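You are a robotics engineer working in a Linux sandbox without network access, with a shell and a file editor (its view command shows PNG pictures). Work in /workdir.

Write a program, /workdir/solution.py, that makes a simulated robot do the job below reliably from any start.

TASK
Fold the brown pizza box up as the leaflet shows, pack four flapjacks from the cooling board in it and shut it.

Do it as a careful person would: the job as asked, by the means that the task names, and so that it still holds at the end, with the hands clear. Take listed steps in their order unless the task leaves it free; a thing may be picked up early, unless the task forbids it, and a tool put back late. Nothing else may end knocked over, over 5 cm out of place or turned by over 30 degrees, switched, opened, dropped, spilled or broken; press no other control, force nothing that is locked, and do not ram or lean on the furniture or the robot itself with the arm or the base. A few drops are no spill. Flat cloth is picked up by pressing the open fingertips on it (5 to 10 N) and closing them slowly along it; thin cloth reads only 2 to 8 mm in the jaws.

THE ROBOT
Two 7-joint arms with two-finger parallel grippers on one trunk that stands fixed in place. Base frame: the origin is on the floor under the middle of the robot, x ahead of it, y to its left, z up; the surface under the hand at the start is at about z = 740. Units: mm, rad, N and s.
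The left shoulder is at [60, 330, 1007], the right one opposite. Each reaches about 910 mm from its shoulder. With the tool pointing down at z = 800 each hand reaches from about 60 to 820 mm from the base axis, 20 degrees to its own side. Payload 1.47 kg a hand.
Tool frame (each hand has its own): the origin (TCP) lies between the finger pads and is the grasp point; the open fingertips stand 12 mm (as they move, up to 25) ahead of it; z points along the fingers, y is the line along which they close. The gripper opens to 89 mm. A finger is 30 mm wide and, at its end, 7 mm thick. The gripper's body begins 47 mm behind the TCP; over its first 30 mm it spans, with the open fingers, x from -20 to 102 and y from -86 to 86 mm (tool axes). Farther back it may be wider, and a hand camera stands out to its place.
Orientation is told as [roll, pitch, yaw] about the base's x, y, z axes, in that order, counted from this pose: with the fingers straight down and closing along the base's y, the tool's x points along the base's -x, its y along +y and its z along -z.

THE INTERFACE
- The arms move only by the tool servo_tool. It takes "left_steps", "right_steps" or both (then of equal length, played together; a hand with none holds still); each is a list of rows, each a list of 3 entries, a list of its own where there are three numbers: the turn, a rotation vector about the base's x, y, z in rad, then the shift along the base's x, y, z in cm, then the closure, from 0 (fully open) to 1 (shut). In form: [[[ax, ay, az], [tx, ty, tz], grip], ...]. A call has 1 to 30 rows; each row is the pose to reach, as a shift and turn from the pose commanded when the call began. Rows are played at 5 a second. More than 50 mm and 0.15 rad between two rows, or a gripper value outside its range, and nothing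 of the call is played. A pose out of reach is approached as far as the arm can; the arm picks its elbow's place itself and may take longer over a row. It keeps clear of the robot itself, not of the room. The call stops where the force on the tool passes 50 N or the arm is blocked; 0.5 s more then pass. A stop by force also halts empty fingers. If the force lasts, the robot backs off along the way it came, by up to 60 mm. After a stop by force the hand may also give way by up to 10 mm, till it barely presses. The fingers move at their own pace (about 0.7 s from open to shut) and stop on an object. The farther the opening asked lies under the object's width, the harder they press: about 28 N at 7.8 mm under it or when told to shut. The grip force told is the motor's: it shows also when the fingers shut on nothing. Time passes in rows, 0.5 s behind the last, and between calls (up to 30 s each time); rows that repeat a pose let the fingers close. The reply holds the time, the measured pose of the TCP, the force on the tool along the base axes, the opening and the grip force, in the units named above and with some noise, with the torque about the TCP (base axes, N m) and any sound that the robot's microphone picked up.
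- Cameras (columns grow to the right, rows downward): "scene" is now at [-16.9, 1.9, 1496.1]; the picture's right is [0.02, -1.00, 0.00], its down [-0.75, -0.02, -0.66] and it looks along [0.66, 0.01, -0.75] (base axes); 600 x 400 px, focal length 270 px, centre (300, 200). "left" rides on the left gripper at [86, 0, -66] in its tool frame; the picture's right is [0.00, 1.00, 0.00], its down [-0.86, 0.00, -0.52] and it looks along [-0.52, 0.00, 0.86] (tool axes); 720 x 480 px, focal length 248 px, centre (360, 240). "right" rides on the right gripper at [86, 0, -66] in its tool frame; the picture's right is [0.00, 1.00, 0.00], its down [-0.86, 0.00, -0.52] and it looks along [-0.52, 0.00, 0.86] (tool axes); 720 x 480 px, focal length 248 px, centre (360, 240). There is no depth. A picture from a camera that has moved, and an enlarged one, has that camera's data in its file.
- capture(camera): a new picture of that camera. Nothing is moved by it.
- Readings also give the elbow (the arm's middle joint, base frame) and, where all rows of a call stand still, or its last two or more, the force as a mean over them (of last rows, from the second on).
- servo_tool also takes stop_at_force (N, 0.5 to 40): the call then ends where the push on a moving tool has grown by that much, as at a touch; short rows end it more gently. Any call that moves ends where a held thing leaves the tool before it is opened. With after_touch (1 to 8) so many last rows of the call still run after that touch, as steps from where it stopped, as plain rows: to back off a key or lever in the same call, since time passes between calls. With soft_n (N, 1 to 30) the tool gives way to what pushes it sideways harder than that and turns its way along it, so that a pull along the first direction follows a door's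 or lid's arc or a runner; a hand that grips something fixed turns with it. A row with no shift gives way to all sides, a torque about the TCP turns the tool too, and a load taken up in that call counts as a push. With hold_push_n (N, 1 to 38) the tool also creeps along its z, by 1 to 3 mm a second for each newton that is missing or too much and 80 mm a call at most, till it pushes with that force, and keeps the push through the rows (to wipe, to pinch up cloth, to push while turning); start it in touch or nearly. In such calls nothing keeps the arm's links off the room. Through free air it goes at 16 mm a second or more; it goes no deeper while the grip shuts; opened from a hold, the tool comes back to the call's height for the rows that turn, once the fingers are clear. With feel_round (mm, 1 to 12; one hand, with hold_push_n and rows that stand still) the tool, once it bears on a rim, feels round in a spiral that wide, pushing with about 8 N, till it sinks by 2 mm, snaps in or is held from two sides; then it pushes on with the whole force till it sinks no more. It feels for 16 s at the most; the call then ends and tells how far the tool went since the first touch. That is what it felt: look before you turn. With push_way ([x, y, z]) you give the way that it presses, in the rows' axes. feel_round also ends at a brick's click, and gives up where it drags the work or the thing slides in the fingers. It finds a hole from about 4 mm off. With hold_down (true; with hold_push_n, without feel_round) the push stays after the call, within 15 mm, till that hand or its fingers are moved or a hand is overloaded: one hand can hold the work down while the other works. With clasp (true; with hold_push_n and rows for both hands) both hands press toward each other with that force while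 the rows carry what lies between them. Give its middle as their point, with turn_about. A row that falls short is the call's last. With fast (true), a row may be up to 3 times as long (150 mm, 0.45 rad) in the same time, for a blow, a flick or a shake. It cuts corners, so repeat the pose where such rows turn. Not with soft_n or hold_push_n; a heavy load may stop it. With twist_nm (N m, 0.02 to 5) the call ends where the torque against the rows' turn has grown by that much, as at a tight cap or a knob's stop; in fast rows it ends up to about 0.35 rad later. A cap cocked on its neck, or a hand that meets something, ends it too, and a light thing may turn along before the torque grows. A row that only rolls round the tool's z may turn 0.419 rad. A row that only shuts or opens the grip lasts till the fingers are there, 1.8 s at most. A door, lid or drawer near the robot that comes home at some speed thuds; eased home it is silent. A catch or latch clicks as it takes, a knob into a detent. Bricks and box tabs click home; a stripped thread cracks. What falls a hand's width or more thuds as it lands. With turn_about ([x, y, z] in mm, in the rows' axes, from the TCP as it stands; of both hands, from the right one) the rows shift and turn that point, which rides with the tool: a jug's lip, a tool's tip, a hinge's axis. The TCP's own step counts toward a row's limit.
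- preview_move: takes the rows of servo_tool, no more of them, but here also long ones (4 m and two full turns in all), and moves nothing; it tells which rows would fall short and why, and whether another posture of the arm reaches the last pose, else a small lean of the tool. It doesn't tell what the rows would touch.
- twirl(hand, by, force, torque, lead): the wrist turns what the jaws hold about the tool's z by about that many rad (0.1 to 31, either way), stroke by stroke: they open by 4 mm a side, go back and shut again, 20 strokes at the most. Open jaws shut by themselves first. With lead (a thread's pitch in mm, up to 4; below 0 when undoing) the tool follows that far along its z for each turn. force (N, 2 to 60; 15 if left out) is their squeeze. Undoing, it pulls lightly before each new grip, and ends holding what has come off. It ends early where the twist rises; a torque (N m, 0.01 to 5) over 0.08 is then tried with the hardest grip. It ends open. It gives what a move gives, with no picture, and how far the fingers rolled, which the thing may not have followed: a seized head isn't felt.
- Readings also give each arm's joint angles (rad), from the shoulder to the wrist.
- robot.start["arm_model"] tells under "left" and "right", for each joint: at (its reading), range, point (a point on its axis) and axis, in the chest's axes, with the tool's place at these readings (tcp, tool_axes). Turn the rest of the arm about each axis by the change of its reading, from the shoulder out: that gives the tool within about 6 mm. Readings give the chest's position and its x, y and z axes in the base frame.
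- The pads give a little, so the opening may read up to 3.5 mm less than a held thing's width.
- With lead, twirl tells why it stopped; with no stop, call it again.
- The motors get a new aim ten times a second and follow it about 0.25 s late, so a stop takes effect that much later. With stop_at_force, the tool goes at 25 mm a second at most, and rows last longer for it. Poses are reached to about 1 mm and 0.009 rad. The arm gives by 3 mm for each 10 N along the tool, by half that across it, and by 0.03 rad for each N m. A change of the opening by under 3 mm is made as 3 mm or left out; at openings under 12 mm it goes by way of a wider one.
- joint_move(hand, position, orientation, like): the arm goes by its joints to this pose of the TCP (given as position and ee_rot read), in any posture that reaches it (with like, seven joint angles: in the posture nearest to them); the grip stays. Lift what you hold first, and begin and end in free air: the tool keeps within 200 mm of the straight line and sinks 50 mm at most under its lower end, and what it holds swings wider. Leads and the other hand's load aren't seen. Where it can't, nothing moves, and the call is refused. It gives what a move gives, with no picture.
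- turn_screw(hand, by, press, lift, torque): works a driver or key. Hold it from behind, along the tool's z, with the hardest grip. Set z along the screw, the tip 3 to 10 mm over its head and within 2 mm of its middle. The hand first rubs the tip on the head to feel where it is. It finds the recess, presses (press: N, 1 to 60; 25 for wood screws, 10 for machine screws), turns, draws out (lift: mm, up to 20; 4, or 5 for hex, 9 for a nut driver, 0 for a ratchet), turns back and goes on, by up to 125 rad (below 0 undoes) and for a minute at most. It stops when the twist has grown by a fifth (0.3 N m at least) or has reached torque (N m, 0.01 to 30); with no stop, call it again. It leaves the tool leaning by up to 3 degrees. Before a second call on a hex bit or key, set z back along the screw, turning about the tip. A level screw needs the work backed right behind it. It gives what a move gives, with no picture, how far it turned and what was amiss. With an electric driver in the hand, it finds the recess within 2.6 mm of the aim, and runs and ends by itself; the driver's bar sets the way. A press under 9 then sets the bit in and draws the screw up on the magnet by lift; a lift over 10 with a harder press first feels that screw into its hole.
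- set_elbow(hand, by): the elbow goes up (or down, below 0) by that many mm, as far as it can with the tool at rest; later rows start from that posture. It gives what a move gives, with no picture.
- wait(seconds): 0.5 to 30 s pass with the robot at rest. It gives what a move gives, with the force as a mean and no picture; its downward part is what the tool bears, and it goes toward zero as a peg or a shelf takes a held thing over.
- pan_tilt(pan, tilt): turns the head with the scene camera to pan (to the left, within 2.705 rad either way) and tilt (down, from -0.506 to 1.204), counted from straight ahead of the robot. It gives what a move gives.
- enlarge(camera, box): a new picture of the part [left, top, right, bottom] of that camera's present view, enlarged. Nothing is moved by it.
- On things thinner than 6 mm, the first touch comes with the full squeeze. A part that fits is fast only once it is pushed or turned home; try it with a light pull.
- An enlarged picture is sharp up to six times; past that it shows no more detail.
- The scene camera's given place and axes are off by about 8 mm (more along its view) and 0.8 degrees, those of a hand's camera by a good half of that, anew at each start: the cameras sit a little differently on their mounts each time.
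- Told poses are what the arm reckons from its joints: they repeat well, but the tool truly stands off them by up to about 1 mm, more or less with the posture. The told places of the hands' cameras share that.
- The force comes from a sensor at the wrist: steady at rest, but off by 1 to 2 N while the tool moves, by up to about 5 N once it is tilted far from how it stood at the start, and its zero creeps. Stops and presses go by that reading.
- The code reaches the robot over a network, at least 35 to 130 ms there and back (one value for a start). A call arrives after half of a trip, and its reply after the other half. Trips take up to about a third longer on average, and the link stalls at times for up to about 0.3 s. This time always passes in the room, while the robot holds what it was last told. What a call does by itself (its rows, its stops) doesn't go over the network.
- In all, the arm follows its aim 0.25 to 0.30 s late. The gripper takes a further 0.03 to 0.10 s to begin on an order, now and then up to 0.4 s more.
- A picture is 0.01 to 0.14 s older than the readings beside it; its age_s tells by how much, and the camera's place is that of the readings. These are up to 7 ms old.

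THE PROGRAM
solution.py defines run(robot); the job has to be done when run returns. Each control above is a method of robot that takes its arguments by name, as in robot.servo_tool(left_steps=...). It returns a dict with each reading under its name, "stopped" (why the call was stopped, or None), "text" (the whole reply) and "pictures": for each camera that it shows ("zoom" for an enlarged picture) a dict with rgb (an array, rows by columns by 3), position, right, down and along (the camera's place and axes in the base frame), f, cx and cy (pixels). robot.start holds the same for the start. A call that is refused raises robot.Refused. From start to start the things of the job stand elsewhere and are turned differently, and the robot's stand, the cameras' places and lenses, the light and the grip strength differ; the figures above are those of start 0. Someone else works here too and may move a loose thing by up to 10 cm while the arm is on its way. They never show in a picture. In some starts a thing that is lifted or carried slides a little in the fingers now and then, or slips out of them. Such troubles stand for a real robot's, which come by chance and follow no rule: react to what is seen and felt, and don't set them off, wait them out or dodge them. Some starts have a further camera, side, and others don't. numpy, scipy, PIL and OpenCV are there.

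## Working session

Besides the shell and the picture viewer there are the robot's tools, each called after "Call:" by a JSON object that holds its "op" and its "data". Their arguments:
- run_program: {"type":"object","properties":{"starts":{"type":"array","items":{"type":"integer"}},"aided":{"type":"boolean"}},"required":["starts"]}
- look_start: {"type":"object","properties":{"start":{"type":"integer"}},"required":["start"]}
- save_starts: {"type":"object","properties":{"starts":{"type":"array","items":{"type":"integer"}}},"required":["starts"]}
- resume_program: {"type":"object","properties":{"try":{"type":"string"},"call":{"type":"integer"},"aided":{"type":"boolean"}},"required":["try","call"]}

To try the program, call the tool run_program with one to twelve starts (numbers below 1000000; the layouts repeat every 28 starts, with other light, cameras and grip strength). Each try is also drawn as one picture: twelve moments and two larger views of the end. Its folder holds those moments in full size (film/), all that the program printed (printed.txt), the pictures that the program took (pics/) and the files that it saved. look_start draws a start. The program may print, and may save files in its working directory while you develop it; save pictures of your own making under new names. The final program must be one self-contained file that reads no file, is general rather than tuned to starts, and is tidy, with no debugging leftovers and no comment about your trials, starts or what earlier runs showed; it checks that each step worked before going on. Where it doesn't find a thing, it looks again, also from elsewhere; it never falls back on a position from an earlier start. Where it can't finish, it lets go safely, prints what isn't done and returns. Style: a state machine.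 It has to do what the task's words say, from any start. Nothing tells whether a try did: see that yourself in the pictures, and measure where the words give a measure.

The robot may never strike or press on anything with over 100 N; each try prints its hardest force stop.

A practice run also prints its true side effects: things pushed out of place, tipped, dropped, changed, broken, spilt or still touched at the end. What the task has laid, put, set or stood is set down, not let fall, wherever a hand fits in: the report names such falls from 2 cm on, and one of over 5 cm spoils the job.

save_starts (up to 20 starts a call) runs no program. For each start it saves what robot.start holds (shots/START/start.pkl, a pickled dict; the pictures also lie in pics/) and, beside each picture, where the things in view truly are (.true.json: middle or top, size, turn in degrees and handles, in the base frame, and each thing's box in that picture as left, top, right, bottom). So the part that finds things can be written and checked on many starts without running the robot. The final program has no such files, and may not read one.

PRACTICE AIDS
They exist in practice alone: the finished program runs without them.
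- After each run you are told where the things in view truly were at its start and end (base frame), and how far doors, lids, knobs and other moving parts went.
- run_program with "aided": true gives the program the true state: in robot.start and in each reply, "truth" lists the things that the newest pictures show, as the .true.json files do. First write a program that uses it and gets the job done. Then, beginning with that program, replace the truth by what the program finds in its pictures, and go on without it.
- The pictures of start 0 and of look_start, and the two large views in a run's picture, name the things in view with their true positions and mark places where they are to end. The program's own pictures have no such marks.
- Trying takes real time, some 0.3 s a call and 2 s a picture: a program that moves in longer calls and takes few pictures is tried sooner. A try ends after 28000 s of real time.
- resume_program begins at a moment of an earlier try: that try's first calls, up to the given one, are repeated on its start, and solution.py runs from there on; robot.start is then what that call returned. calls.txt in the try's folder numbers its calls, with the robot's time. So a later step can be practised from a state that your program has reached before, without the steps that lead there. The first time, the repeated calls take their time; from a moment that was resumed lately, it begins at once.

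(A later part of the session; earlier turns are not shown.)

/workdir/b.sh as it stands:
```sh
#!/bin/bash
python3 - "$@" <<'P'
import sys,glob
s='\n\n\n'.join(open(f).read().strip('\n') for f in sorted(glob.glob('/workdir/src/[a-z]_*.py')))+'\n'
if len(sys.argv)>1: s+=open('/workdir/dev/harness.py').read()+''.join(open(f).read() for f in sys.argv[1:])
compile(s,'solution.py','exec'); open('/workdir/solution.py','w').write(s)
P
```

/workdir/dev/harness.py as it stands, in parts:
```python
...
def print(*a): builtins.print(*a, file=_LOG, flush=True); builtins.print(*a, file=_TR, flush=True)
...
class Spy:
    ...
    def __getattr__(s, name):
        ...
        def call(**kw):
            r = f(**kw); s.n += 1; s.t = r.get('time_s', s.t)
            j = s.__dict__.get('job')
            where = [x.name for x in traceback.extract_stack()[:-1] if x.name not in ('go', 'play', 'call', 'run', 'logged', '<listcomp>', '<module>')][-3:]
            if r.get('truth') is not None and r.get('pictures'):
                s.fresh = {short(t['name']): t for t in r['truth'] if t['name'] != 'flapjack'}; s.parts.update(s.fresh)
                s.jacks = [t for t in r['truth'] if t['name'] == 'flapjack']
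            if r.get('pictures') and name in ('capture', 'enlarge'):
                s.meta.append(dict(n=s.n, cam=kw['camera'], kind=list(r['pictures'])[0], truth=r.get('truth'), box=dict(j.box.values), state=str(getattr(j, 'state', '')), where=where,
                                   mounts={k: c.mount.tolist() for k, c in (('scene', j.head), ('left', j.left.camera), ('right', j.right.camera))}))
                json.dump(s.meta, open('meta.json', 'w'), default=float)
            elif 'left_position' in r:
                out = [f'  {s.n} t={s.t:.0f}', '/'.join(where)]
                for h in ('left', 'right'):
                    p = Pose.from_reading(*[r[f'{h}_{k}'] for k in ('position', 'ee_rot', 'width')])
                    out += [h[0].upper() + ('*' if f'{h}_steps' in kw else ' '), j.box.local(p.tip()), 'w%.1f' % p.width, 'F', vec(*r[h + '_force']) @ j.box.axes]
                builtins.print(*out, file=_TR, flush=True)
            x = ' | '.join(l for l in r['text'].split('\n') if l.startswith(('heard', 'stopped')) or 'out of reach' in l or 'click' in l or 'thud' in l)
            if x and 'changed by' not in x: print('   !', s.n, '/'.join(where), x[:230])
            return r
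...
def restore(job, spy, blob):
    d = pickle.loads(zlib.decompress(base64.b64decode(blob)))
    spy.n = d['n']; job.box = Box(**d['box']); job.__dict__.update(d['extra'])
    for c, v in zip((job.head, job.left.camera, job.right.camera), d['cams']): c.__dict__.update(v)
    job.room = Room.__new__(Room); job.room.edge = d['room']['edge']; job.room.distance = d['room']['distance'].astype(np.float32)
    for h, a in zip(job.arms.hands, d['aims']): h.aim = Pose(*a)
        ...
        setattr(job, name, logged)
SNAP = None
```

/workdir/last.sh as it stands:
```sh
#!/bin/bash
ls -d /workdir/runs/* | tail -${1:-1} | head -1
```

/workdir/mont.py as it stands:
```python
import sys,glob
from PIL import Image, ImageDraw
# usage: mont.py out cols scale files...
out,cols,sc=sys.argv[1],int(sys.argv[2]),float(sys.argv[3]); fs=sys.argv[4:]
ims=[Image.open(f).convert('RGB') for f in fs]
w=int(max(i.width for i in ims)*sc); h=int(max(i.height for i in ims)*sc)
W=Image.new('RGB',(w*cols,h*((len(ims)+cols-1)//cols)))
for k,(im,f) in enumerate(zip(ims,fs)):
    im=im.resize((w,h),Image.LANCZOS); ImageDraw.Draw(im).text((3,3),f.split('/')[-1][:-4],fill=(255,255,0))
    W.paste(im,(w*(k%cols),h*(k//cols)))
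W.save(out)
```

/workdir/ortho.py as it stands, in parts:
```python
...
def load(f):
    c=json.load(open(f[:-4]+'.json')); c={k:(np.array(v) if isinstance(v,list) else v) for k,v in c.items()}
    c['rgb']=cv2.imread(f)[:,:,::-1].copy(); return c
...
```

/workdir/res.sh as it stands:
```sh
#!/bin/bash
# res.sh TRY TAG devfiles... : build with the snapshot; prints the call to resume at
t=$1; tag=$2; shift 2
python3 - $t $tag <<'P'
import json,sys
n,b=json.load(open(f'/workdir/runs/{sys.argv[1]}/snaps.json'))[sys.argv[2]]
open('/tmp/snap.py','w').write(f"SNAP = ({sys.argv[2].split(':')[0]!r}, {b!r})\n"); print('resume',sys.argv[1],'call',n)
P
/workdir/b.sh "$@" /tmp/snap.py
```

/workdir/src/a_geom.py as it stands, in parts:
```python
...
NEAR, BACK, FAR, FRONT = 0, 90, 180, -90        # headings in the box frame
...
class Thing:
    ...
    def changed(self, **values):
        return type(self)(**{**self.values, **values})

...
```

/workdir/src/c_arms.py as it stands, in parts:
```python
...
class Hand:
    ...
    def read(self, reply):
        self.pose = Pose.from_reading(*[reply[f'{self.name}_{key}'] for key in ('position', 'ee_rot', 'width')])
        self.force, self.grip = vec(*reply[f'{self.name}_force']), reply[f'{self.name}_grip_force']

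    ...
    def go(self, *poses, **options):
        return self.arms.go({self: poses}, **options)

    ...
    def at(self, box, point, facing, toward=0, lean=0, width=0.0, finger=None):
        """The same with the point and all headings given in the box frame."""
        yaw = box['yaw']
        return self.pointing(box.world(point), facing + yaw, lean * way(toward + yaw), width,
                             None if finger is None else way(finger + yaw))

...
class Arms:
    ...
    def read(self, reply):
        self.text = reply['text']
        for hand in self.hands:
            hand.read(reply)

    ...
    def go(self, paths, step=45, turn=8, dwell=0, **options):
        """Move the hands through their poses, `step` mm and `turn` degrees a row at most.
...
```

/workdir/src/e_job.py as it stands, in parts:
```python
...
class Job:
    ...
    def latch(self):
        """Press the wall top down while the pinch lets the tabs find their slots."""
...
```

```bash
cd /workdir; for s in 8 0; do echo "=== $s"; sed -n '/== ALIGN/,/Traceback/p' runs/061_start$s/trace.txt | cut -c1-200; done; for s in 2 19; do echo "=== $s"; sed -n '/== FRONT/,$p' runs/061_start$s/trace.txt | cut -c1-200 | grep -v "^  File\|^    "; done
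```

```text
=== 8
== ALIGN 20 t=39
  21 t=46 _run_code/align/slide L* [  -0.3 -155.    77. ] w0.0 F [ 0.3  0.5 -0.6] R* [-45.1 234.8  76.6] w0.0 F [-0.   0.5  0.1]
#23 t=46 slide:locate (566 -77 142.1) err (-0.9 -1.1 0.1) tilt 0
  24 t=47 _run_code/align/slide L* [  -0.5 -154.4   12.8] w0.0 F [ 0.1  0.6 -0.6] R* [-45.  235.3  12.9] w0.0 F [-0.1  0.   0.2]
  25 t=48 _run_code/align/slide L* [  -0.5 -154.6    6.6] w0.0 F [ 0.1  0.7 -0.2] R  [-45.  235.4  13.1] w0.0 F [0.  0.  0.2]
  26 t=50 _run_code/align/slide L  [  -0.4 -154.5    6.6] w0.0 F [ 0.4  0.8 -0.2] R* [-44.9 235.7   6.7] w0.0 F [-0.2 -0.4  0.4]
  27 t=51 _run_code/align/slide L* [  -0.6 -154.9    6.5] w0.0 F [0.3 1.2 3.1] R* [-45.  234.9   6.5] w0.0 F [1.1 3.3 7.2]
  28 t=54 _run_code/align/slide L* [  80.3 -100.9    6.5] w0.0 F [-3.2  0.3  5.7] R* [-67.2 260.1   6.4] w0.0 F [2.6 1.2 8.6]
  29 t=56 _run_code/align/slide L* [133.2 -75.5   6.4] w0.0 F [ 0.5 -1.3  9.2] R* [-139.2  206.3    6.3] w0.0 F [1.9 4.2 8.6]
  30 t=58 _run_code/align/slide L* [   0.3 -155.2   97. ] w0.0 F [ 0.4  0.7 -0.8] R* [-45.3 234.2  97.4] w0.0 F [-0.1  0.2 -0.2]
#32 t=58 slide:locate (505 -90 180.0) err (-14.0 -9.0 12.0) tilt 0
Traceback (most recent call last):
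=== 0
== ALIGN 20 t=43
  21 t=50 _run_code/align/slide L* [ 45.  159.6  76.8] w0.0 F [-0.1 -0.4  0.5] R* [-104.9   -0.1   76.7] w0.0 F [ 0.2 -0.5  0. ]
#23 t=50 slide:locate (599 -241 6.4) err (-0.3 2.1 0.4) tilt 0
  24 t=52 _run_code/align/slide L* [ 44.2 159.8  12.4] w0.0 F [ 0.1 -0.4  0.6] R* [-105.4    0.1   12.8] w0.0 F [ 0.1 -0.1 -0.1]
  25 t=54 _run_code/align/slide L* [ 45.  160.    6.2] w0.0 F [ 0.  -0.7  1. ] R  [-105.3   -0.    12.8] w0.0 F [-0.  -0.3 -0.1]
  26 t=55 _run_code/align/slide L  [ 44.9 160.1   6.2] w0.0 F [-0.1 -0.4  0.7] R* [-105.3   -0.2    6.8] w0.0 F [-0.  -0.1  0.5]
  27 t=56 _run_code/align/slide L* [ 45.1 160.    6. ] w0.0 F [-1.2  0.8  4.6] R* [-105.2   -0.2    6.5] w0.0 F [-2.6 -2.   6.1]
  28 t=59 _run_code/align/slide L* [-90.6 173.4   6.3] w0.0 F [3.5 0.  6.7] R* [-168.1  -31.5    6.3] w0.0 F [-2.6  0.9  9. ]
  29 t=61 _run_code/align/slide L* [-196.7  116.1    6.1] w0.0 F [1.7 3.  8.8] R* [-115.   -85.4    6.2] w0.0 F [-4.1  0.6  9.1]
  30 t=63 _run_code/align/slide L* [ 44.9 160.4  97.3] w0.0 F [-0.4 -0.3  0.5] R* [-104.7   -0.    96.9] w0.0 F [-0.1 -0.1 -0.5]
#32 t=63 slide:locate (526 -240 72.2) err (-31.5 21.0 36.2) tilt 0
Traceback (most recent call last):
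=== 2
== FRONT 109 t=209
  110 t=214 _run_module_as_main/_run_code/fold_front L* [   0.5 -140.6  130.6] w88.7 F [ 0.2 -0.1  0. ] R  [-1.5 29.5  9.3] w52.8 F [ 1.6 -1.1 29.4]
#111 t=214 fold_front:locate (517 -73 181.7) err (-0.1 0.2 0.7) tilt 0 fside 87/82
  112 t=216 fold_front/raise_front/feel_table L* [  -0.6 -142.2    8.9] w88.7 F [ 0.2 -0.5 -0.1] R  [-1.9 31.3  9.3] w52.8 F [ 1.6 -1.1 29.3]
  113 t=218 fold_front/raise_front/feel_table L* [  -0.7 -142.1    2.8] w88.7 F [-0.  -0.3 -0.1] R  [-1.9 31.3  9.3] w52.8 F [ 1.4 -1.3 29.2]
  114 t=220 fold_front/raise_front/lean_on_edge L* [  -0.6 -132.2    3. ] w88.7 F [ 0.9 -4.  -0.4] R  [-1.9 31.4  9.3] w52.8 F [ 1.5 -1.3 29.2]
  115 t=223 _run_code/fold_front/raise_front L* [  -0.2 -131.8    2.4] w88.7 F [ 0.3 -5.9 -0.1] R  [-1.9 31.6  9.3] w52.8 F [ 1.4 -0.9 29.1]
  116 t=229 _run_code/fold_front/raise_front L* [  0.5 -68.2 113.1] w88.7 F [-0.7 -1.6 -0.5] R  [-2.2 31.7  9.5] w52.8 F [ 2.2  0.1 29.9]
  117 t=230 _run_code/fold_front/raise_front L* [   1.6 -149.8   91.8] w88.7 F [ 0.3 -0.5 -0.4] R  [-2.2 31.7  9.5] w52.8 F [ 2.3  0.4 29.9]
  119 t=233 _run_code/fold_front/roll_front L* [   1.  -158.2   23.4] w0.0 F [ 0.3 -0.9  0. ] R  [-2.2 31.7  9.5] w52.8 F [ 2.1 -0.5 29.4]
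  120 t=236 _run_code/fold_front/roll_front L* [  0.9 -84.9  79.6] w0.0 F [ 0.4 -2.2 -0.5] R  [-2.2 31.7  9.5] w52.8 F [ 2.  -0.2 29.5]
  121 t=239 _run_code/fold_front/roll_front L* [  1.2 -72.   55.5] w44.7 F [ 1.7 -4.6  3.4] R  [-2.3 31.7  9.5] w53.1 F [ 2.   0.3 29.6]
  122 t=241 _run_code/fold_front/roll_front L* [  0.8 -62.6  45.7] w42.9 F [ 2.9 -3.4  9.9] R  [-2.3 31.8  9.5] w53.1 F [ 1.9  0.  29.1]
  123 t=242 _run_code/fold_front/roll_front L* [  0.8 -57.5  42.8] w43.5 F [ 4.4  0.2 19. ] R  [-2.3 31.8  9.5] w53.1 F [ 1.5 -0.3 28.7]
  124 t=243 _run_code/fold_front/roll_front L* [  0.2 -64.1  20.5] w35.7 F [0.2 0.1 2.8] R  [-2.3 31.8  9.5] w53.1 F [ 1.7 -0.3 29.3]
   ! 124 _run_code/fold_front/roll_front stopped in row 4 (left hand): the held thing left the tool; the commanded pose is now the measured one
  125 t=244 _run_code/fold_front/roll_front L* [ -0.3 -63.2  21.6] w35.7 F [0.8 0.3 2.6] R  [-2.3 31.8  9.5] w53.1 F [ 2.   0.1 29.5]
  126 t=246 _run_code/fold_front/roll_front L* [ -0.1 -63.2  22.2] w28.7 F [-0.2 -0.8  0.9] R  [-2.3 31.8  9.5] w53.1 F [ 2.1 -0.1 29.4]
  127 t=248 _run_code/fold_front/roll_front L* [  0.5 -69.   13.2] w16.8 F [-1.7  1.3 -0.1] R  [-2.3 31.8  9.5] w53.1 F [ 2.2  0.2 29.6]
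   ! 127 _run_code/fold_front/roll_front stopped in row 4 (left hand): the held thing left the tool; the commanded pose is now the measured one
  128 t=249 _run_code/fold_front/roll_front L* [  0.4 -69.6  12.8] w16.8 F [0.3 2.6 2.4] R  [-2.3 31.8  9.5] w53.1 F [ 2.  -0.1 29.7]
  129 t=251 _run_code/fold_front/roll_front L* [  0.2 -72.5  12.2] w9.3 F [-0.3  2.9 -0.4] R  [-2.4 31.7  9.5] w53.1 F [ 2.  -0.2 29.4]
  130 t=252 fold_front/latch/lift_off L  [ -1.  -72.7  13.2] w9.3 F [ 0.1 -0.1 -0.4] R* [ 1.7 37.4 63.6] w56.0 F [0.4 0.1 0.1]
  131 t=256 _run_code/fold_front/latch L  [ -1.  -72.9  13.2] w9.3 F [ 0.1 -0.2 -0.2] R* [ 66.1 -73.4  63. ] w0.0 F [-0.8 -1.3  0.7]
  132 t=258 fold_front/latch/press L  [ -1.  -72.8  12.7] w9.3 F [-1.  -0.6  0.1] R* [ 66.  -73.9  54.1] w0.0 F [ 0.2 -1.   9.5]
  133 t=260 fold_front/latch/press L  [ -1.2 -73.1  12.4] w9.3 F [-2.6 -0.3 -0.2] R* [ 65.6 -74.1  53.4] w0.0 F [ 3.8  1.9 21.5]
  134 t=262 fold_front/latch/press L  [ -1.6 -73.7  12.3] w9.3 F [-3.2 -0.8  0. ] R* [ 65.3 -74.7  53.2] w0.0 F [ 6.2  3.1 30.6]
  135 t=263 _run_code/fold_front/latch L* [ -0.2 -72.6  13.5] w14.5 F [ 0.3 -0.3 -0.1] R  [ 65.  -75.2  51.7] w0.0 F [ 5.4  2.5 30.2]
   ! 135 _run_code/fold_front/latch heard: click, click
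  136 t=265 _run_code/fold_front/latch L* [  0.2 -72.7  14.4] w30.4 F [-0.  -0.2 -0.3] R  [ 64.7 -75.7  51.8] w0.0 F [ 4.3  2.5 32. ]
  137 t=267 fold_front/latch/lift_off L  [ -0.3 -72.6  14. ] w30.4 F [ 0.2 -0.2 -0.1] R* [ 66.1 -74.3  86.2] w0.0 F [-0.9 -1.   0.4]
  138 t=268 _run_code/fold_front/latch L  [ -0.3 -72.6  14. ] w30.4 F [ 0.3 -0.7  0.3] R* [ 70.2  59.7 120. ] w88.4 F [-0.4 -0.7  0.4]
  139 t=271 fold_front/latch/lift_off L* [ -0.6 -71.6  84.3] w36.5 F [ 0.1  0.1 -0.4] R  [ 69.7  60.2 120. ] w88.4 F [-0.4 -0.7  0.1]
  140 t=272 _run_code/fold_front/inspect L  [ -0.8 -71.7  84.3] w36.5 F [-0.1  0.2 -0.3] R* [ -0.4  70.  130.7] w88.4 F [-0.  -0.2 -0.3]
#141 t=272 inspect:locate (516 -75 181.2) err (-1.6 -0.7 -0.8) tilt 0 wtop 90/87 nbear 93/89 fbear 93/89
#143 t=272 end (516 -75 181.2) err (-1.6 -0.7 -0.8) tilt 0 wtop 90/87
{'flap': 0.0, 'near wing': 0.0, 'lid': 0.0, 'far wing': 0.0, 'near back ear': 88.6, 'back wall': -0.0, 'far back ear': 88.8, 'far side': 89.1, 'near side': 89.1, 'front wall': 89.4, 'far front ear': 8
=== 19
== FRONT 121 t=219
  122 t=223 _run_module_as_main/_run_code/fold_front L* [  -0.5 -139.5  130.7] w88.8 F [-0.1  0.6  0. ] R  [ 0.1 29.8  9.7] w52.0 F [ 2.5 -0.2 30.1]
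#123 t=223 fold_front:locate (520 -78 184.2) err (0.1 2.4 0.2) tilt 0
  124 t=225 fold_front/raise_front/feel_table L* [  -0.1 -141.     8.9] w88.8 F [0.2 0.4 0. ] R  [ 1.7 31.4  9.7] w52.4 F [ 2.6 -0.4 29.8]
  125 t=226 fold_front/raise_front/feel_table L* [  -0.3 -141.7    3.1] w88.8 F [-0.1  0.5 -0.1] R  [ 1.7 31.4  9.7] w52.4 F [ 2.5 -0.2 29.8]
  126 t=228 fold_front/raise_front/lean_on_edge L* [  -0.3 -129.9    3.8] w88.8 F [ 0.6 -2.3 -0.2] R  [ 1.7 31.5  9.7] w52.4 F [ 2.5 -0.3 29.8]
  127 t=232 _run_code/fold_front/raise_front L* [  -0.2 -129.6    2.6] w88.8 F [ 1.2 -4.2  0.3] R  [ 1.6 31.7  9.7] w52.4 F [ 2.2 -0.2 29.7]
  128 t=236 _run_code/fold_front/raise_front L* [  0.  -67.1 112.9] w88.8 F [ 0.4 -0.9 -0.2] R  [ 1.5 31.8  9.7] w52.4 F [ 2.4 -0.1 30. ]
  129 t=238 _run_code/fold_front/raise_front L* [   0.2 -150.6   92.7] w88.8 F [ 0.   0.5 -0.1] R  [ 1.5 31.8  9.7] w52.4 F [ 2.3  0.4 30. ]
  131 t=240 _run_code/fold_front/roll_front L* [   0.3 -159.4   22.9] w0.0 F [ 0.   0.5 -0.1] R  [ 1.4 31.8  9.7] w52.4 F [ 2.5  0.9 29. ]
  132 t=244 _run_code/fold_front/roll_front L* [  0.3 -83.8  79.1] w0.0 F [ 0.8 -0.9 -0.2] R  [ 1.4 31.8  9.7] w52.4 F [ 2.3  1.1 28.9]
  133 t=247 _run_code/fold_front/roll_front L* [  0.4 -71.3  55.8] w45.2 F [ 1.9 -3.3  3. ] R  [ 1.4 31.8  9.7] w52.4 F [ 2.1  1.1 28.7]
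  134 t=249 _run_code/fold_front/roll_front L* [  0.1 -62.1  44.9] w40.8 F [ 3.5 -2.6  9.3] R  [ 1.4 31.8  9.7] w52.4 F [ 2.1  1.  28.5]
  135 t=250 _run_code/fold_front/roll_front L* [  0.  -57.2  42.1] w42.8 F [ 2.1  1.4 16.8] R  [ 1.4 31.8  9.6] w52.4 F [ 2.4  1.1 30.4]
  136 t=251 _run_code/fold_front/roll_front L* [  0.2 -62.5  21.4] w35.6 F [0.5 1.9 2.9] R  [ 1.3 31.8  9.6] w52.4 F [ 2.8  1.2 30.5]
  137 t=253 _run_code/fold_front/roll_front L* [ -0.4 -62.2  21.3] w28.4 F [1.7 2.1 2.5] R  [ 1.3 31.8  9.6] w52.4 F [ 2.8  1.4 30.6]
  138 t=254 _run_code/fold_front/roll_front L* [ -1.  -64.9  17.5] w21.2 F [-1.3  9.8  5.7] R  [ 1.3 31.7  9.6] w52.4 F [ 2.9  1.1 30.7]
  139 t=256 _run_code/fold_front/roll_front L* [ -1.  -65.3  17.7] w20.8 F [-1.8 10.6  3.8] R  [ 1.3 31.4  9.6] w52.4 F [ 2.6  0.5 30.4]
  140 t=258 fold_front/latch/lift_off L  [ -1.8 -69.8  17.7] w20.8 F [0.8 2.2 8. ] R* [ 5.5 35.8 63.5] w54.4 F [1.  0.1 0.8]
  141 t=261 _run_code/fold_front/latch L  [ -1.8 -70.3  17.6] w20.4 F [0.7 2.  7.8] R* [ 65.7 -74.7  62.6] w0.0 F [ 0.5 -0.2 -0.3]
  142 t=262 fold_front/latch/press L  [ -1.9 -70.2  17.9] w20.4 F [0.8 1.2 8.1] R* [ 66.1 -74.   52.5] w0.0 F [ 3.6  2.3 10.5]
  143 t=264 fold_front/latch/press L  [ -2.  -70.3  17.9] w20.4 F [0.2 1.5 7.8] R* [ 65.6 -74.3  51.8] w0.0 F [ 7.1  3.6 21.5]
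  144 t=266 fold_front/latch/press L  [ -2.  -70.4  17.9] w20.0 F [-0.3  1.7  7.9] R* [ 65.6 -74.3  51.6] w0.0 F [10.2  5.7 31.6]
  145 t=268 _run_code/fold_front/latch L* [ -2.6 -71.2  18. ] w20.0 F [-1.6 -0.4 -0.3] R  [ 65.1 -75.1  51.9] w0.0 F [ 8.5  4.4 30.8]
  146 t=269 _run_code/fold_front/latch L* [ -2.9 -71.4  18. ] w20.0 F [-2.2  0.1 -0.8] R  [ 64.8 -75.2  51.9] w0.0 F [ 8.1  4.  30.4]
  147 t=271 _run_code/fold_front/latch L* [ -2.7 -71.2  17.6] w22.0 F [-0.9 -1.2 -0.5] R  [ 64.4 -76.3  51.9] w0.0 F [ 7.5  3.5 31.3]
  148 t=273 _run_code/fold_front/latch L* [ -2.4 -71.2  18.2] w26.0 F [ 0.1  0.2 -0.2] R  [ 63.9 -77.1  51.9] w0.0 F [ 6.   2.4 30.2]
  149 t=274 _run_code/fold_front/latch L* [ -2.  -71.2  18.7] w30.0 F [ 0.2  0.4 -0.4] R  [ 63.7 -76.8  51.9] w0.0 F [ 5.7  2.4 30.1]
  150 t=276 fold_front/latch/lift_off L  [ -2.3 -70.4  18.8] w30.0 F [0.2 1.  1.4] R* [ 63.9 -75.8  88.2] w0.0 F [ 0.5 -0.3 -0.3]
  151 t=277 _run_code/fold_front/latch L  [ -2.3 -70.6  18.3] w30.4 F [ 0.3 -0.1  0.4] R* [ 69.9  59.6 120.2] w88.8 F [ 0.1 -0.6 -0.3]
  152 t=279 fold_front/latch/lift_off L* [ -3.2 -70.7  88. ] w36.8 F [ 0.   0.5 -0.5] R  [ 69.7  59.5 120.2] w88.8 F [ 0.4 -0.2 -0.3]
  153 t=281 _run_code/fold_front/inspect L  [ -3.3 -70.5  87.8] w36.8 F [ 0.   0.3 -0.4] R* [ -0.3  69.7 130.2] w88.8 F [ 0.2 -0.3  0.1]
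#154 t=281 inspect:locate (520 -78 184.2) err (-3.9 -15.6 0.2) tilt 11 wtop 90/75 iwall 90/54 fwall 90/84 nbear 92/86
Traceback (most recent call last):
<run_path>.Trouble: the box is not where it was

#155 t=281 end (520 -78 184.2) err (-3.9 -15.6 0.2) tilt 11 wtop 90/75 iwall 90/54 fwall 90/84 nbear 92/86
{'near wing': 0.0, 'lid': 0.0, 'near back ear': 86.5, 'flap': 0.2, 'back wall': 2.0, 'far wing': 0.1, 'near side': 89.8, 'far back ear': 91.8, 'far side': 89.0, 'near front ear': 89.3, 'front wall': 8
```

View /workdir/runs/061_start19/film.png

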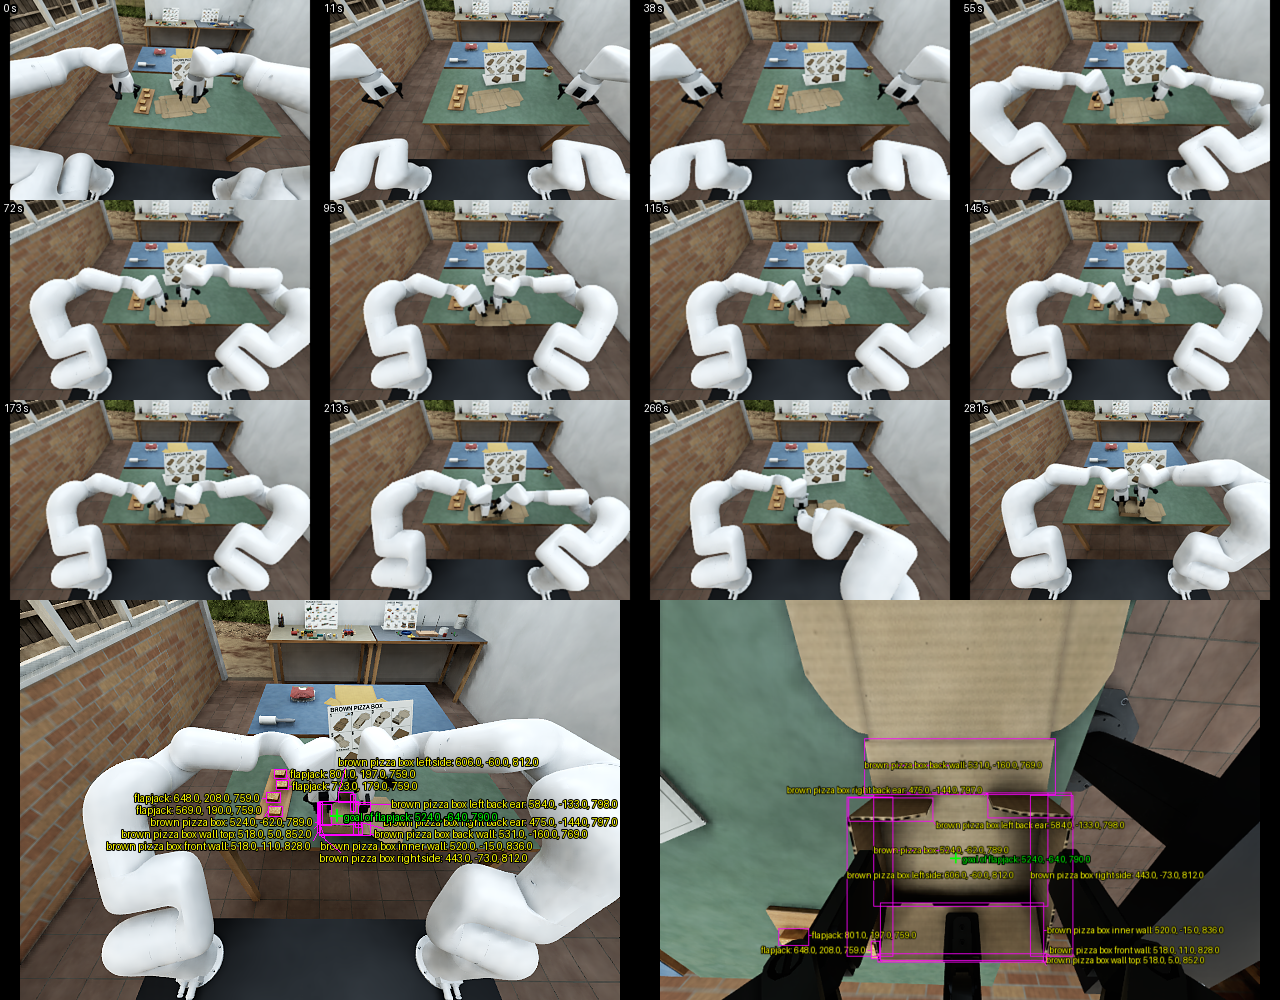

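```bash
cd /workdir; grep -ln "drag\|slide" dev/*.py; for i in 1 2 3; do echo "--- e$i"; cat dev/e$i.py | cut -c1-220; done; ls runs | head -20
```

```text
dev/lib.py
--- e1
def run(robot):
    b = Bot(robot)
    B, RB = boxframe(b)
    b.go(left=[(V(330, 400, 1050),)], right=[(V(480, -500, 1000),)])
    sc = b.cap('scene')
    # camera straight down
    Rd = RB @ ry(31) @ R0
    print(Rd @ V(-0.516, 0, 0.857))
    for y, h in ((60, 290), (-110, 150), (100, 150), (230, 150)):
        p = B(0, y, h) - Rd @ V(86, 0, -66)
        b.go(right=[(p, Rd, 0)]); b.show()
        c = b.cap('right')
        print([t['name'][16:] for t in robot.capture(camera='scene')['truth']])
        if h > 200:
            for bx in ([120, 100, 380, 273], [340, 100, 600, 273], [120, 220, 380, 393], [340, 220, 600, 393]):
                b.zoom('right', bx); print([t['name'][16:] for t in b.zr['truth']])
    # look at the fingers with the other hand
    b.go(right=[(V(450, -20, 950), R0, 0)], left=[(V(420, 230, 1000), R0, 0)])
    Rl = rx(-59) @ rz(-90) @ R0
    Rl = Rot.from_matrix(Rl).as_matrix()
    print(Rl @ V(-0.516, 0, 0.857))
    sc = b.cap('scene')
    for g in (0, 0.6, 1):
        b.go(right=[(None, None, g)] * 4); b.show()
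        u = proj(sc, b.meas('right')[0] + V(0, 0, 30))
        b.zoom('scene', [u[0] - 60, u[1] - 40, u[0] + 60, u[1] + 40])
    # touch the table
    for g in (1, 0.8, 0.5, 0):
        b.go(right=[(V(420, -100, 790), R0, g), (V(420, -100, 770), R0, g)])
        b.go(right=[(V(420, -100, 745), R0, g)], v=2, stop_at_force=4); b.show('touch %s' % g, ['right'])
        print(b.last['text'][:400])
        b.go(right=[(V(420, -100, 790),)]); b.show('up', ['right'])
--- e2
def run(robot):
    b = Bot(robot)
    B, RB = boxframe(b)
    Rr = RB @ tool(90, 0, 4); Rl = RB @ tool(-90, -90, 20)
    jm(b, 'left', V(500, 100, 950), Rl)
    jm(b, 'right', V(500, -250, 950), Rr)
    tip = lambda p, R: p - R @ V(0, 0, 24.5)
    W = 70
    sd = np.sign((RB.T @ Rr)[0, 1])
    f = lambda x, z: fing(B(x, 35, z), Rr, W, sd)
    b.go(left=[(tip(B(0, -55, 60), Rl), Rl, 1), (tip(B(0, -55, 12), Rl), Rl, 1)], right=[(f(136, 60), Rr, gw(W)), (f(136, 8), Rr, gw(W))])
    b.go(left=[(tip(B(0, -55, 0), Rl), Rl, 1)], v=2, stop_at_force=4); b.show('left touch')
    hold(b, 'left', 32)
    b.go(right=[(f(134, -5),)], v=2, stop_at_force=3); b.show('right touch')
    z0 = b.meas('right')[0][2] - f(0, 0)[2]
    def sh(t):
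        print(t, RB.T @ (b.meas('right')[0] - f(0, 0)), 'F', RB.T @ b.F('right'), 'L', RB.T @ b.F('left'), np.round(logr(b.meas('right')[1] @ Rr.T) * 57.3, 1))
    K = ('right side',)
    for x in (128, 122, 117):
        b.go(right=[(f(x, z0 - 1),)], v=1); sh(x)
    angs(b, K)
    for th in (5, 10, 15, 20, 25, 30, 40, 50):
        t = math.radians(th); r = 48.5 - 11
        b.go(right=[(f(79.5 + r * math.cos(t) - 2 * math.sin(t), z0 - 1 + (r + 4) * math.sin(t) + 2 * min(1, th / 10)),)], v=2); sh(th)
        angs(b, K)
    b.go(right=[(f(135, 30),), (f(135, 5),)], v=5); sh('back'); angs(b, K, zoom=70)
    for x, z in ((120, 8), (105, 20), (95, 28), (83, 28)):
        b.go(right=[(f(x, z),)], v=3); sh(x); angs(b, K)
    b.go(right=[(f(120, 28),)], v=5); sh('back'); angs(b, K)
    b.last = robot.wait(seconds=10); angs(b, K, zoom=70)
    for x in (70, 55, 45):
        b.go(right=[(f(x, 28),)], v=3); sh(x); angs(b, K, zoom=70)
        b.go(right=[(f(110, 28),)], v=5); sh('back'); angs(b, K)
    b.last = robot.wait(seconds=20); angs(b, K, zoom=70)
--- e3
def run(robot):
    b = Bot(robot)
    angs(b, ('right side',))
    B, RB = boxframe(b)
    Rr = RB @ tool(90, 0, 0)
    K = ('right side',)
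    f = lambda x, z: B(x, 35, z + 24.5)
    def sh(t):
        print(t, RB.T @ (b.meas('right')[0] - f(0, 0)), 'F', RB.T @ b.F('right'), 'L', RB.T @ b.F('left'), b.extra())
    b.go(right=[(b.cmd['right'][0] + V(0, 0, 40),), (f(125, 70), Rr, 1), (f(125, 70),), (f(125, 32),)])
    def arc(th, r=36):
        t = math.radians(th)
        return f(81.5 + r * math.cos(t) + 7 + 1.5 * math.sin(t), 1.5 + r * math.sin(t) - 1.5 * math.cos(t))
    for T in (1, 5, 10, 15, 30, 30, 60, 120):
        b.go(right=[(arc(t),) for t in list(range(70, 131, 10)) + [134]], v=6); sh(130); angs(b, K + ('right front ear',))
        while T > 0:
            b.last = robot.wait(seconds=min(T, 30)); T -= 30
        sh('wait')
        b.go(right=[(arc(t),) for t in range(130, 59, -10)], v=8); angs(b, K)
    b.last = robot.wait(seconds=30); angs(b, K)
    b.last = robot.wait(seconds=30); angs(b, K)
003_start0
004_start0
005_start0
006_start2
007_start15
008_start15
009_start15
010_start15
011_start15
012_start15
013_start15
014_start15
015_start0
016_start15
017_start15
018_start15
019_start15
020_start15
021_start15
022_start15
```

```bash
cd /workdir; ls runs/061_start0/pics runs/061_start0/film | tr '\n' ' '; python3 mont.py /tmp/m.png 2 0.9 $(ls runs/061_start0/pics/*_left.png | tail -2) $(ls runs/061_start0/pics/*_right.png | tail -2)
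```

```text
runs/061_start0/film: 00_0s.png 01_5s.png 02_12s.png 03_13s.png 04_20s.png 05_27s.png 06_43s.png 07_50s.png 08_56s.png 09_63s.png 10_63s.png 11_63s.png  runs/061_start0/pics: 000_left.json 000_left.png 000_right.json 000_right.png 000_scene.json 000_scene.png 006_scene.json 006_scene.png 007_zoom.json 007_zoom.png 009_right.json 009_right.png 012_right.json 012_right.png 014_right.json 014_right.png 018_left.json 018_left.png 021_left.json 021_left.png 023_left.json 023_left.png 029_left.json 029_left.png 030_right.json 030_right.png 040_left.json 040_left.png 041_right.json 041_right.png 042_scene.json 042_scene.png 
```

```bash
cd /workdir; for s in 2 19; do echo "=== $s"; sed -n '/== ALIGN/,/== SIDES/p' runs/061_start$s/trace.txt | cut -c1-200; done; python3 - <<'P'
import json
for s in (0,8,19):
    m=json.load(open(f'/workdir/runs/061_start{s}/meta.json'))
    print(s,[(e['n'],[ (t['centre'],t['yaw']) for t in e['truth'] if t['name']=='brown pizza box']) for e in m[8:16]])
P
```

```text
=== 2
== ALIGN 20 t=39
  21 t=45 _run_code/align/slide L* [  -0.3 -155.1   76.9] w0.0 F [ 0.6 -0.4  0.3] R* [-44.7 160.3  76.5] w0.0 F [ 0.2 -0.1  0.3]
#23 t=45 slide:locate (482 -68 179.7) err (-0.1 -2.1 -1.3) tilt 0
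  24 t=47 _run_code/align/slide L* [   0.5 -155.1   12.9] w0.0 F [ 0.1 -0.3  0. ] R* [-44.8 160.   12.9] w0.0 F [0.2 0.1 0.1]
  25 t=48 _run_code/align/slide L* [   0.4 -154.8    6.8] w0.0 F [ 0.  -0.3  0.3] R  [-44.9 159.9  12.9] w0.0 F [0.4 0.1 0.1]
  26 t=50 _run_code/align/slide L  [   0.4 -154.8    6.8] w0.0 F [ 0.1 -0.5  0. ] R* [-44.6 159.9   6. ] w0.0 F [0.  0.  0.7]
  27 t=51 _run_code/align/slide L* [   0.4 -154.7    6.4] w0.0 F [ 1.8 -2.4  6.1] R* [-44.6 159.8   5.8] w0.0 F [2.3 0.7 6.1]
  28 t=53 _run_code/align/slide L* [  -2.7 -134.7    6.5] w0.0 F [ 0.8 -4.2  8.7] R* [-48.3 179.4   5.8] w0.0 F [-0.4 -2.8  6.3]
  29 t=54 _run_code/align/slide L* [ -39.2 -132.2    6.5] w0.0 F [ 5.  -1.9  9.3] R* [-87.1 181.5   5.5] w0.0 F [3.5 1.2 9.3]
  30 t=56 _run_code/align/slide L* [  -0.6 -155.7   96.6] w0.0 F [ 0.1 -0.6 -0.4] R* [-45.2 160.4  96.7] w0.0 F [0.3 0.  0.2]
#32 t=56 slide:locate (520 -88 180.0) err (0.7 -1.9 -1.0) tilt 0
== SIDES 33 t=56
=== 19
== ALIGN 20 t=38
  21 t=43 _run_code/align/slide L* [   0.1 -155.6   76.7] w0.0 F [ 0.   0.  -0.3] R* [-44.6 159.9  76.9] w0.0 F [0.4 0.  0.5]
#23 t=43 slide:locate (649 -78 192.1) err (0.5 -0.4 0.1) tilt 0
  24 t=45 _run_code/align/slide L* [  -0.7 -155.1   12.4] w0.0 F [-0.1  0.  -0.4] R* [-45.3 159.8  13.4] w0.0 F [0.2 0.4 1.1]
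  25 t=46 _run_code/align/slide L* [  -0.3 -155.2    7.2] w0.0 F [ 0.2 -0.1  0.5] R  [-44.9 160.1  13.2] w0.0 F [0.2 0.5 0.6]
  26 t=48 _run_code/align/slide L  [  -0.3 -155.2    7.3] w0.0 F [0.2 0.1 0.2] R* [-45.1 160.3   6.5] w0.0 F [0.4 0.2 0.9]
  27 t=49 _run_code/align/slide L* [  -0.4 -155.1    7. ] w0.0 F [ 1.6 -1.5  4.7] R* [-45.1 160.2   6.3] w0.0 F [2.3 0.6 4.7]
  28 t=51 _run_code/align/slide L* [  77.7 -160.1    7. ] w0.0 F [ 0.3 -0.3  6. ] R* [ 53.1 155.8   6.2] w0.0 F [-2.4  0.2  5.4]
  29 t=53 _run_code/align/slide L* [ 103.5 -168.2    6.6] w0.0 F [-1.  -0.7  8.2] R* [123.8 149.4   6.2] w0.0 F [-3.6  2.   8.5]
  30 t=55 _run_code/align/slide L* [   0.3 -155.2   96.9] w0.0 F [ 0.   0.  -0.4] R* [-43.9 159.7  96.9] w0.0 F [0.2 0.  0.5]
#32 t=55 slide:locate (546 -91 186.5) err (-0.5 0.1 0.5) tilt 0
  33 t=56 _run_code/align/slide L* [   0.2 -155.    76.7] w0.0 F [0.  0.1 0. ] R* [-45.  159.4  76.3] w0.0 F [0.4 0.3 0.4]
#35 t=56 slide:locate (546 -91 186.4) err (-0.3 0.2 0.4) tilt 0
  36 t=58 _run_code/align/slide L* [   0.2 -154.9   12.7] w0.0 F [-0.1 -0.1 -0.1] R* [-44.7 159.3  12.4] w0.0 F [0.3 0.1 0.7]
  37 t=59 _run_code/align/slide L* [   0.3 -154.4    7.2] w0.0 F [ 0.2 -0.   0.2] R  [-44.7 159.8  12.7] w0.0 F [0.4 0.3 0.9]
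  38 t=61 _run_code/align/slide L  [   0.2 -155.5    7.1] w0.0 F [0.1 0.1 0. ] R* [-44.8 159.4   6.2] w0.0 F [0.5 0.1 0.9]
  39 t=62 _run_code/align/slide L* [   0.  -155.3    6.9] w0.0 F [1.2 0.2 4.6] R* [-44.9 159.5   6. ] w0.0 F [ 1.8 -0.4  5.4]
  40 t=64 _run_code/align/slide L* [  27.5 -160.1    6.8] w0.0 F [ 4.5 -1.7  9.5] R* [ -3.6 158.2   6.1] w0.0 F [-2.3  1.3  5.7]
  41 t=65 _run_code/align/slide L* [  18.5 -158.8    6.9] w0.0 F [ 3.6 -1.   7.9] R* [  4.8 159.6   6. ] w0.0 F [-2.9  0.8  7.1]
  42 t=66 _run_code/align/slide L* [   0.1 -156.5   97.1] w0.0 F [-0.   0.3 -0.2] R* [-44.5 159.9  96.9] w0.0 F [0.3 0.2 0.8]
#44 t=66 slide:locate (518 -91 182.6) err (-1.1 0.7 0.6) tilt 0
== SIDES 45 t=66
0 [(22, [([599.0, -243.0, 741.0], 6.0)]), (23, [([599.0, -243.0, 741.0], 6.0)]), (31, [([558.0, -261.0, 742.0], 36.0)]), (32, [([558.0, -261.0, 742.0], 36.0)]), (33, [([558.0, -261.0, 742.0], 36.0)])]
8 [(22, [([567.0, -76.0, 741.0], 142.0)]), (23, [([567.0, -76.0, 741.0], 142.0)]), (31, [([519.0, -81.0, 742.0], 168.0)]), (32, [([519.0, -81.0, 742.0], 168.0)]), (33, [([519.0, -81.0, 742.0], 168.0)])]
19 [(22, [([648.0, -78.0, 741.0], -168.0)]), (23, [([648.0, -78.0, 741.0], -168.0)]), (31, [([546.0, -91.0, 742.0], -174.0)]), (32, [([546.0, -91.0, 742.0], -174.0)]), (34, [([546.0, -91.0, 742.0], -174.0)]), (35, [([546.0, -91.0, 742.0], -174.0)]), (43, [([519.0, -92.0, 742.0], -178.0)]), (44, [([519.0, -92.0, 742.0], -178.0)])]
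```

```bash
cd /workdir; python3 - <<'P'
import re
s=open('dev/harness.py').read()
s=s.replace("'w%.1f' % p.width,","'w%.1f g%.0f' % (p.width, r[h + '_grip_force']),").replace("'<listcomp>', '<module>')","'<listcomp>', '<module>', '_run_code', '_run_module_code', 'run_path', '_run_module_as_main')")
s=s.replace("SNAP = None","""def resumed(robot, n=None, **box):
    spy = Spy(robot); job = spy.job = Job(spy); restore(job, spy, SNAP[1])
    if n:
        spy.n = n
        for h in job.arms.hands: h.aim = h.pose
    job.box = job.box.changed(**box)
    return spy, job
def angles(spy, cam, tag, *names):
    spy.capture(camera=cam); t = spy.fresh.get('box', {})
    print('     ', tag, {n: v['now'] for n, v in spy.fresh.items() if 'now' in v and (not names or n in names)}, t.get('centre'), t.get('yaw'), t.get('tilt'))
SNAP = None""")
open('dev/harness.py','w').write(s)
P
cat > dev/r3.py <<'E'
def run(robot):
    spy, job = resumed(robot, 136, x=520, y=-78, yaw=184.2)
    hand = job.left; K = ('front wall', 'wall top', 'inner wall')
    def pose(point, lean, width=0.0):
        return hand.at(job.box, (0, *point), FAR, FRONT, lean, width, BACK)
    angles(spy, 'left', 'start', *K)
    for p, lean, w in (((-43, 18), 8, 38), ((-48, 13), 5, 34), ((-54, 10.5), 3, 34), ((-59, 12), 0, 30), ((-64, 14), 0, 26), ((-69, 16), 0, 22), ((-73, 18), 0, 22), ((-77, 19), 0, 22)):
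        hand.go(pose(p, lean, w), step=4, dwell=1); angles(spy, 'left', p, *K)
    hand.go(pose((-73, 17), 0), step=5, dwell=5); angles(spy, 'left', 'shut', *K)
    print(job.latch()); angles(spy, 'right', 'end')
E
./res.sh 061_start19 FRONT dev/r3.py
```

```text
resume 061_start19 call 121
```

Call:
{"op": "resume_program", "data": {"try": "061_start19", "call": 136, "aided": true}}

```text
start 19: the program crashed; ended at 257 s after 10 calls; force stops 1, the hardest at 50 N; side effects: bake box is still touched; bake box front is still touched; bake box inner is still touched; picture: runs/062_start19/film.png
truly, at the start (base frame, mm): brown pizza box middle [648.0, -78.0, 741.0], turned -168.0 degrees; flapjack middle [723.0, 179.0, 759.0], turned -88.0 degrees; brown pizza box inside top [648.0, -80.0, 743.0], turned -168.0 degrees; flapjack middle [648.0, 208.0, 759.0], turned -98.0 degrees; flapjack middle [801.0, 197.0, 759.0], turned -96.0 degrees; flapjack middle [569.0, 190.0, 759.0], turned -92.0 degrees; brown pizza box right side middle [544.0, -100.0, 741.0], turned to -0.0 degrees (shut 90.0, open 0.0); brown pizza box right back ear middle [565.0, -198.0, 741.0], turned to 0.0 degrees (shut 90.0, open 0.0); brown pizza box right front ear middle [523.0, 0.0, 741.0], turned to -0.0 degrees (shut 90.0, open 0.0); brown pizza box right lid wing middle [596.0, -293.0, 741.0], turned to 0.0 degrees (shut 90.0, open 0.0); brown pizza box back wall middle [669.0, -177.0, 741.0], turned to -0.0 degrees (shut 90.0, open 0.0); brown pizza box front wall middle [627.0, 20.0, 741.0], turned to -0.0 degrees (shut 90.0, open 0.0); brown pizza box inner wall middle [616.0, 74.0, 741.0], turned to 0.0 degrees (shut 90.0, open 0.0); cooling board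 middle [685.0, 194.0, 745.0], turned -94.0 degrees; brown pizza box wall top middle [621.0, 47.0, 741.0], turned to -0.0 degrees (shut 90.0, open 0.0); brown pizza box lid middle [688.0, -270.0, 741.0], turned to 0.0 degrees (shut 90.0, open 0.0)
truly, at the end (base frame, mm): brown pizza box middle [520.0, -73.0, 741.0], turned -175.0 degrees; flapjack middle [723.0, 179.0, 759.0], turned -88.0 degrees; brown pizza box inside top [520.0, -74.0, 743.0], turned -175.0 degrees; flapjack middle [648.0, 208.0, 759.0], turned -98.0 degrees; flapjack middle [801.0, 197.0, 759.0], turned -96.0 degrees; flapjack middle [569.0, 190.0, 759.0], turned -92.0 degrees; brown pizza box inner wall middle [515.0, -12.0, 768.0], turned to 59.2 degrees (shut 90.0, open 0.0); brown pizza box wall top middle [514.0, 1.0, 789.0], turned to 96.0 degrees (shut 90.0, open 0.0); brown pizza box front wall middle [514.0, 4.0, 766.0], turned to 88.6 degrees (shut 90.0, open 0.0); brown pizza box right front ear middle [462.0, -4.0, 766.0], turned to 89.5 degrees (shut 90.0, open 0.0); brown pizza box left front ear middle [567.0, 5.0, 766.0], turned to 89.5 degrees (shut 90.0, open 0.0); brown pizza box right back ear middle [472.0, -149.0, 765.0], turned to 91.7 degrees (shut 90.0, open 0.0); brown pizza box back wall middle [528.0, -173.0, 741.0], turned to 0.0 degrees (shut 90.0, open 0.0); brown pizza box left back ear middle [581.0, -139.0, 765.0], turned to 93.7 degrees (shut 90.0, open 0.0); brown pizza box right side middle [439.0, -79.0, 766.0], turned to 90.0 degrees (shut 90.0, open 0.0); brown pizza box left side middle [602.0, -66.0, 766.0], turned to 89.9 degrees (shut 90.0, open 0.0)
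truly, parts that move: brown pizza box right side turns from 90 (shut) to 0 (open) degrees: -0 at the start, -0 to 150.6 on the way, 90 at the end; brown pizza box right back ear turns from 90 (shut) to 0 (open) degrees: 0 at the start, -44.4 to 158.4 on the way, 91.7 at the end; brown pizza box right front ear turns from 90 (shut) to 0 (open) degrees: -0 at the start, -44.4 to 145.4 on the way, 89.5 at the end; brown pizza box right lid wing turns from 90 (shut) to 0 (open) degrees: 0 at the start, 0 to 0 on the way, 0 at the end; brown pizza box back wall turns from 90 (shut) to 0 (open) degrees: -0 at the start, -0 to 0.1 on the way, 0 at the end; brown pizza box front wall turns from 90 (shut) to 0 (open) degrees: -0 at the start, -0 to 91.8 on the way, 88.6 at the end; brown pizza box inner wall turns from 90 (shut) to 0 (open) degrees: 0 at the start, 0 to 63.2 on the way, 59.2 at the end; brown pizza box wall top turns from 90 (shut) to 0 (open) degrees: -0 at the start, -0 to 96.6 on the way, 96 at the end
Traceback (most recent call last):
  File "solution.py", line 1036, in run
    hand.go(pose(p, lean, w), step=4, dwell=1); angles(spy, 'left', p, *K)
    ~~~~~~~^^^^^^^^^^^^^^^^^^^^^^^^^^^^^^^^^^^
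  File "solution.py", line 470, in go
    return self.arms.go({self: poses}, **options)
           ~~~~~~~~~~~~^^^^^^^^^^^^^^^^^^^^^^^^^^
  File "solution.py", line 566, in go
    raise Trouble(stopped.split(';')[0])
<run_path>.Trouble: stopped in row 2 (right hand): the force on the tool passed its limit at 50 N (the readings are from after the stop)
```

```bash
cd /workdir; cut -c1-190 $(./last.sh)/trace.txt
```

```text
      start {'wall top': 86.0, 'front wall': 87.5, 'inner wall': 53.9} [520.0, -80.0, 741.0] -176.0 0
  138 t=252  L* [ -0.1 -63.3  14. ] w38.8 g1 F [1.3 1.7 2.3] R  [ 1.1 31.5  9.6] w52.4 g8 F [ 2.7  1.  30.7]
      (-43, 18) {'inner wall': 53.4, 'wall top': 92.8, 'front wall': 88.2} [520.0, -80.0, 741.0] -176.0 0
  140 t=254  L* [ -0.7 -66.2  10.4] w34.4 g2 F [0.3 2.  2.4] R  [ 1.1 31.5  9.6] w52.4 g8 F [ 2.7  0.9 30.4]
      (-48, 13) {'front wall': 88.6, 'inner wall': 59.3, 'wall top': 96.4} [520.0, -80.0, 741.0] -176.0 0
  142 t=255  L* [ -0.7 -69.    9.6] w35.2 g4 F [-1.4  7.2  1.2] R  [ 1.1 31.4  9.6] w52.4 g8 F [ 2.9  1.2 30.5]
      (-54, 10.5) {'front wall': 88.7, 'inner wall': 62.4, 'wall top': 96.6} [520.0, -80.0, 741.0] -176.0 0
  144 t=256  L* [  0.3 -69.4  12. ] w32.0 g5 F [-1.  10.7  0.7] R  [ 1.5 30.5  9.5] w52.4 g7 F [ 4.  -0.1 30.4]
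      (-59, 12) {'front wall': 88.7, 'inner wall': 63.2, 'wall top': 96.0} [520.0, -79.0, 741.0] -176.0 0
  146 t=257  L* [  0.5 -70.6  13.8] w26.4 g0 F [-0.3  1.7  1.2] R  [ 1.7 29.2 10.5] w47.6 g4 F [3.5 2.2 8.2]
   ! 146  stopped in row 2 (right hand): the force on the tool passed its limit at 50 N (the readings are from after the stop); the commanded pose is now the measured one
```

```bash
cd /workdir; d=$(./last.sh); ls $d/pics | grep png | tr '\n' ' '; cat $d/printed.txt | tail -5; python3 mont.py /tmp/m.png 2 0.9 $(ls $d/pics/*_left.png | tail -4)
```

```text
170_left.png 172_left.png 174_left.png 176_left.png 178_left.png     return self.arms.go({self: poses}, **options)
           ~~~~~~~~~~~~^^^^^^^^^^^^^^^^^^^^^^^^^^
  File "solution.py", line 566, in go
    raise Trouble(stopped.split(';')[0])
<run_path>.Trouble: stopped in row 2 (right hand): the force on the tool passed its limit at 50 N (the readings are from after the stop)
```

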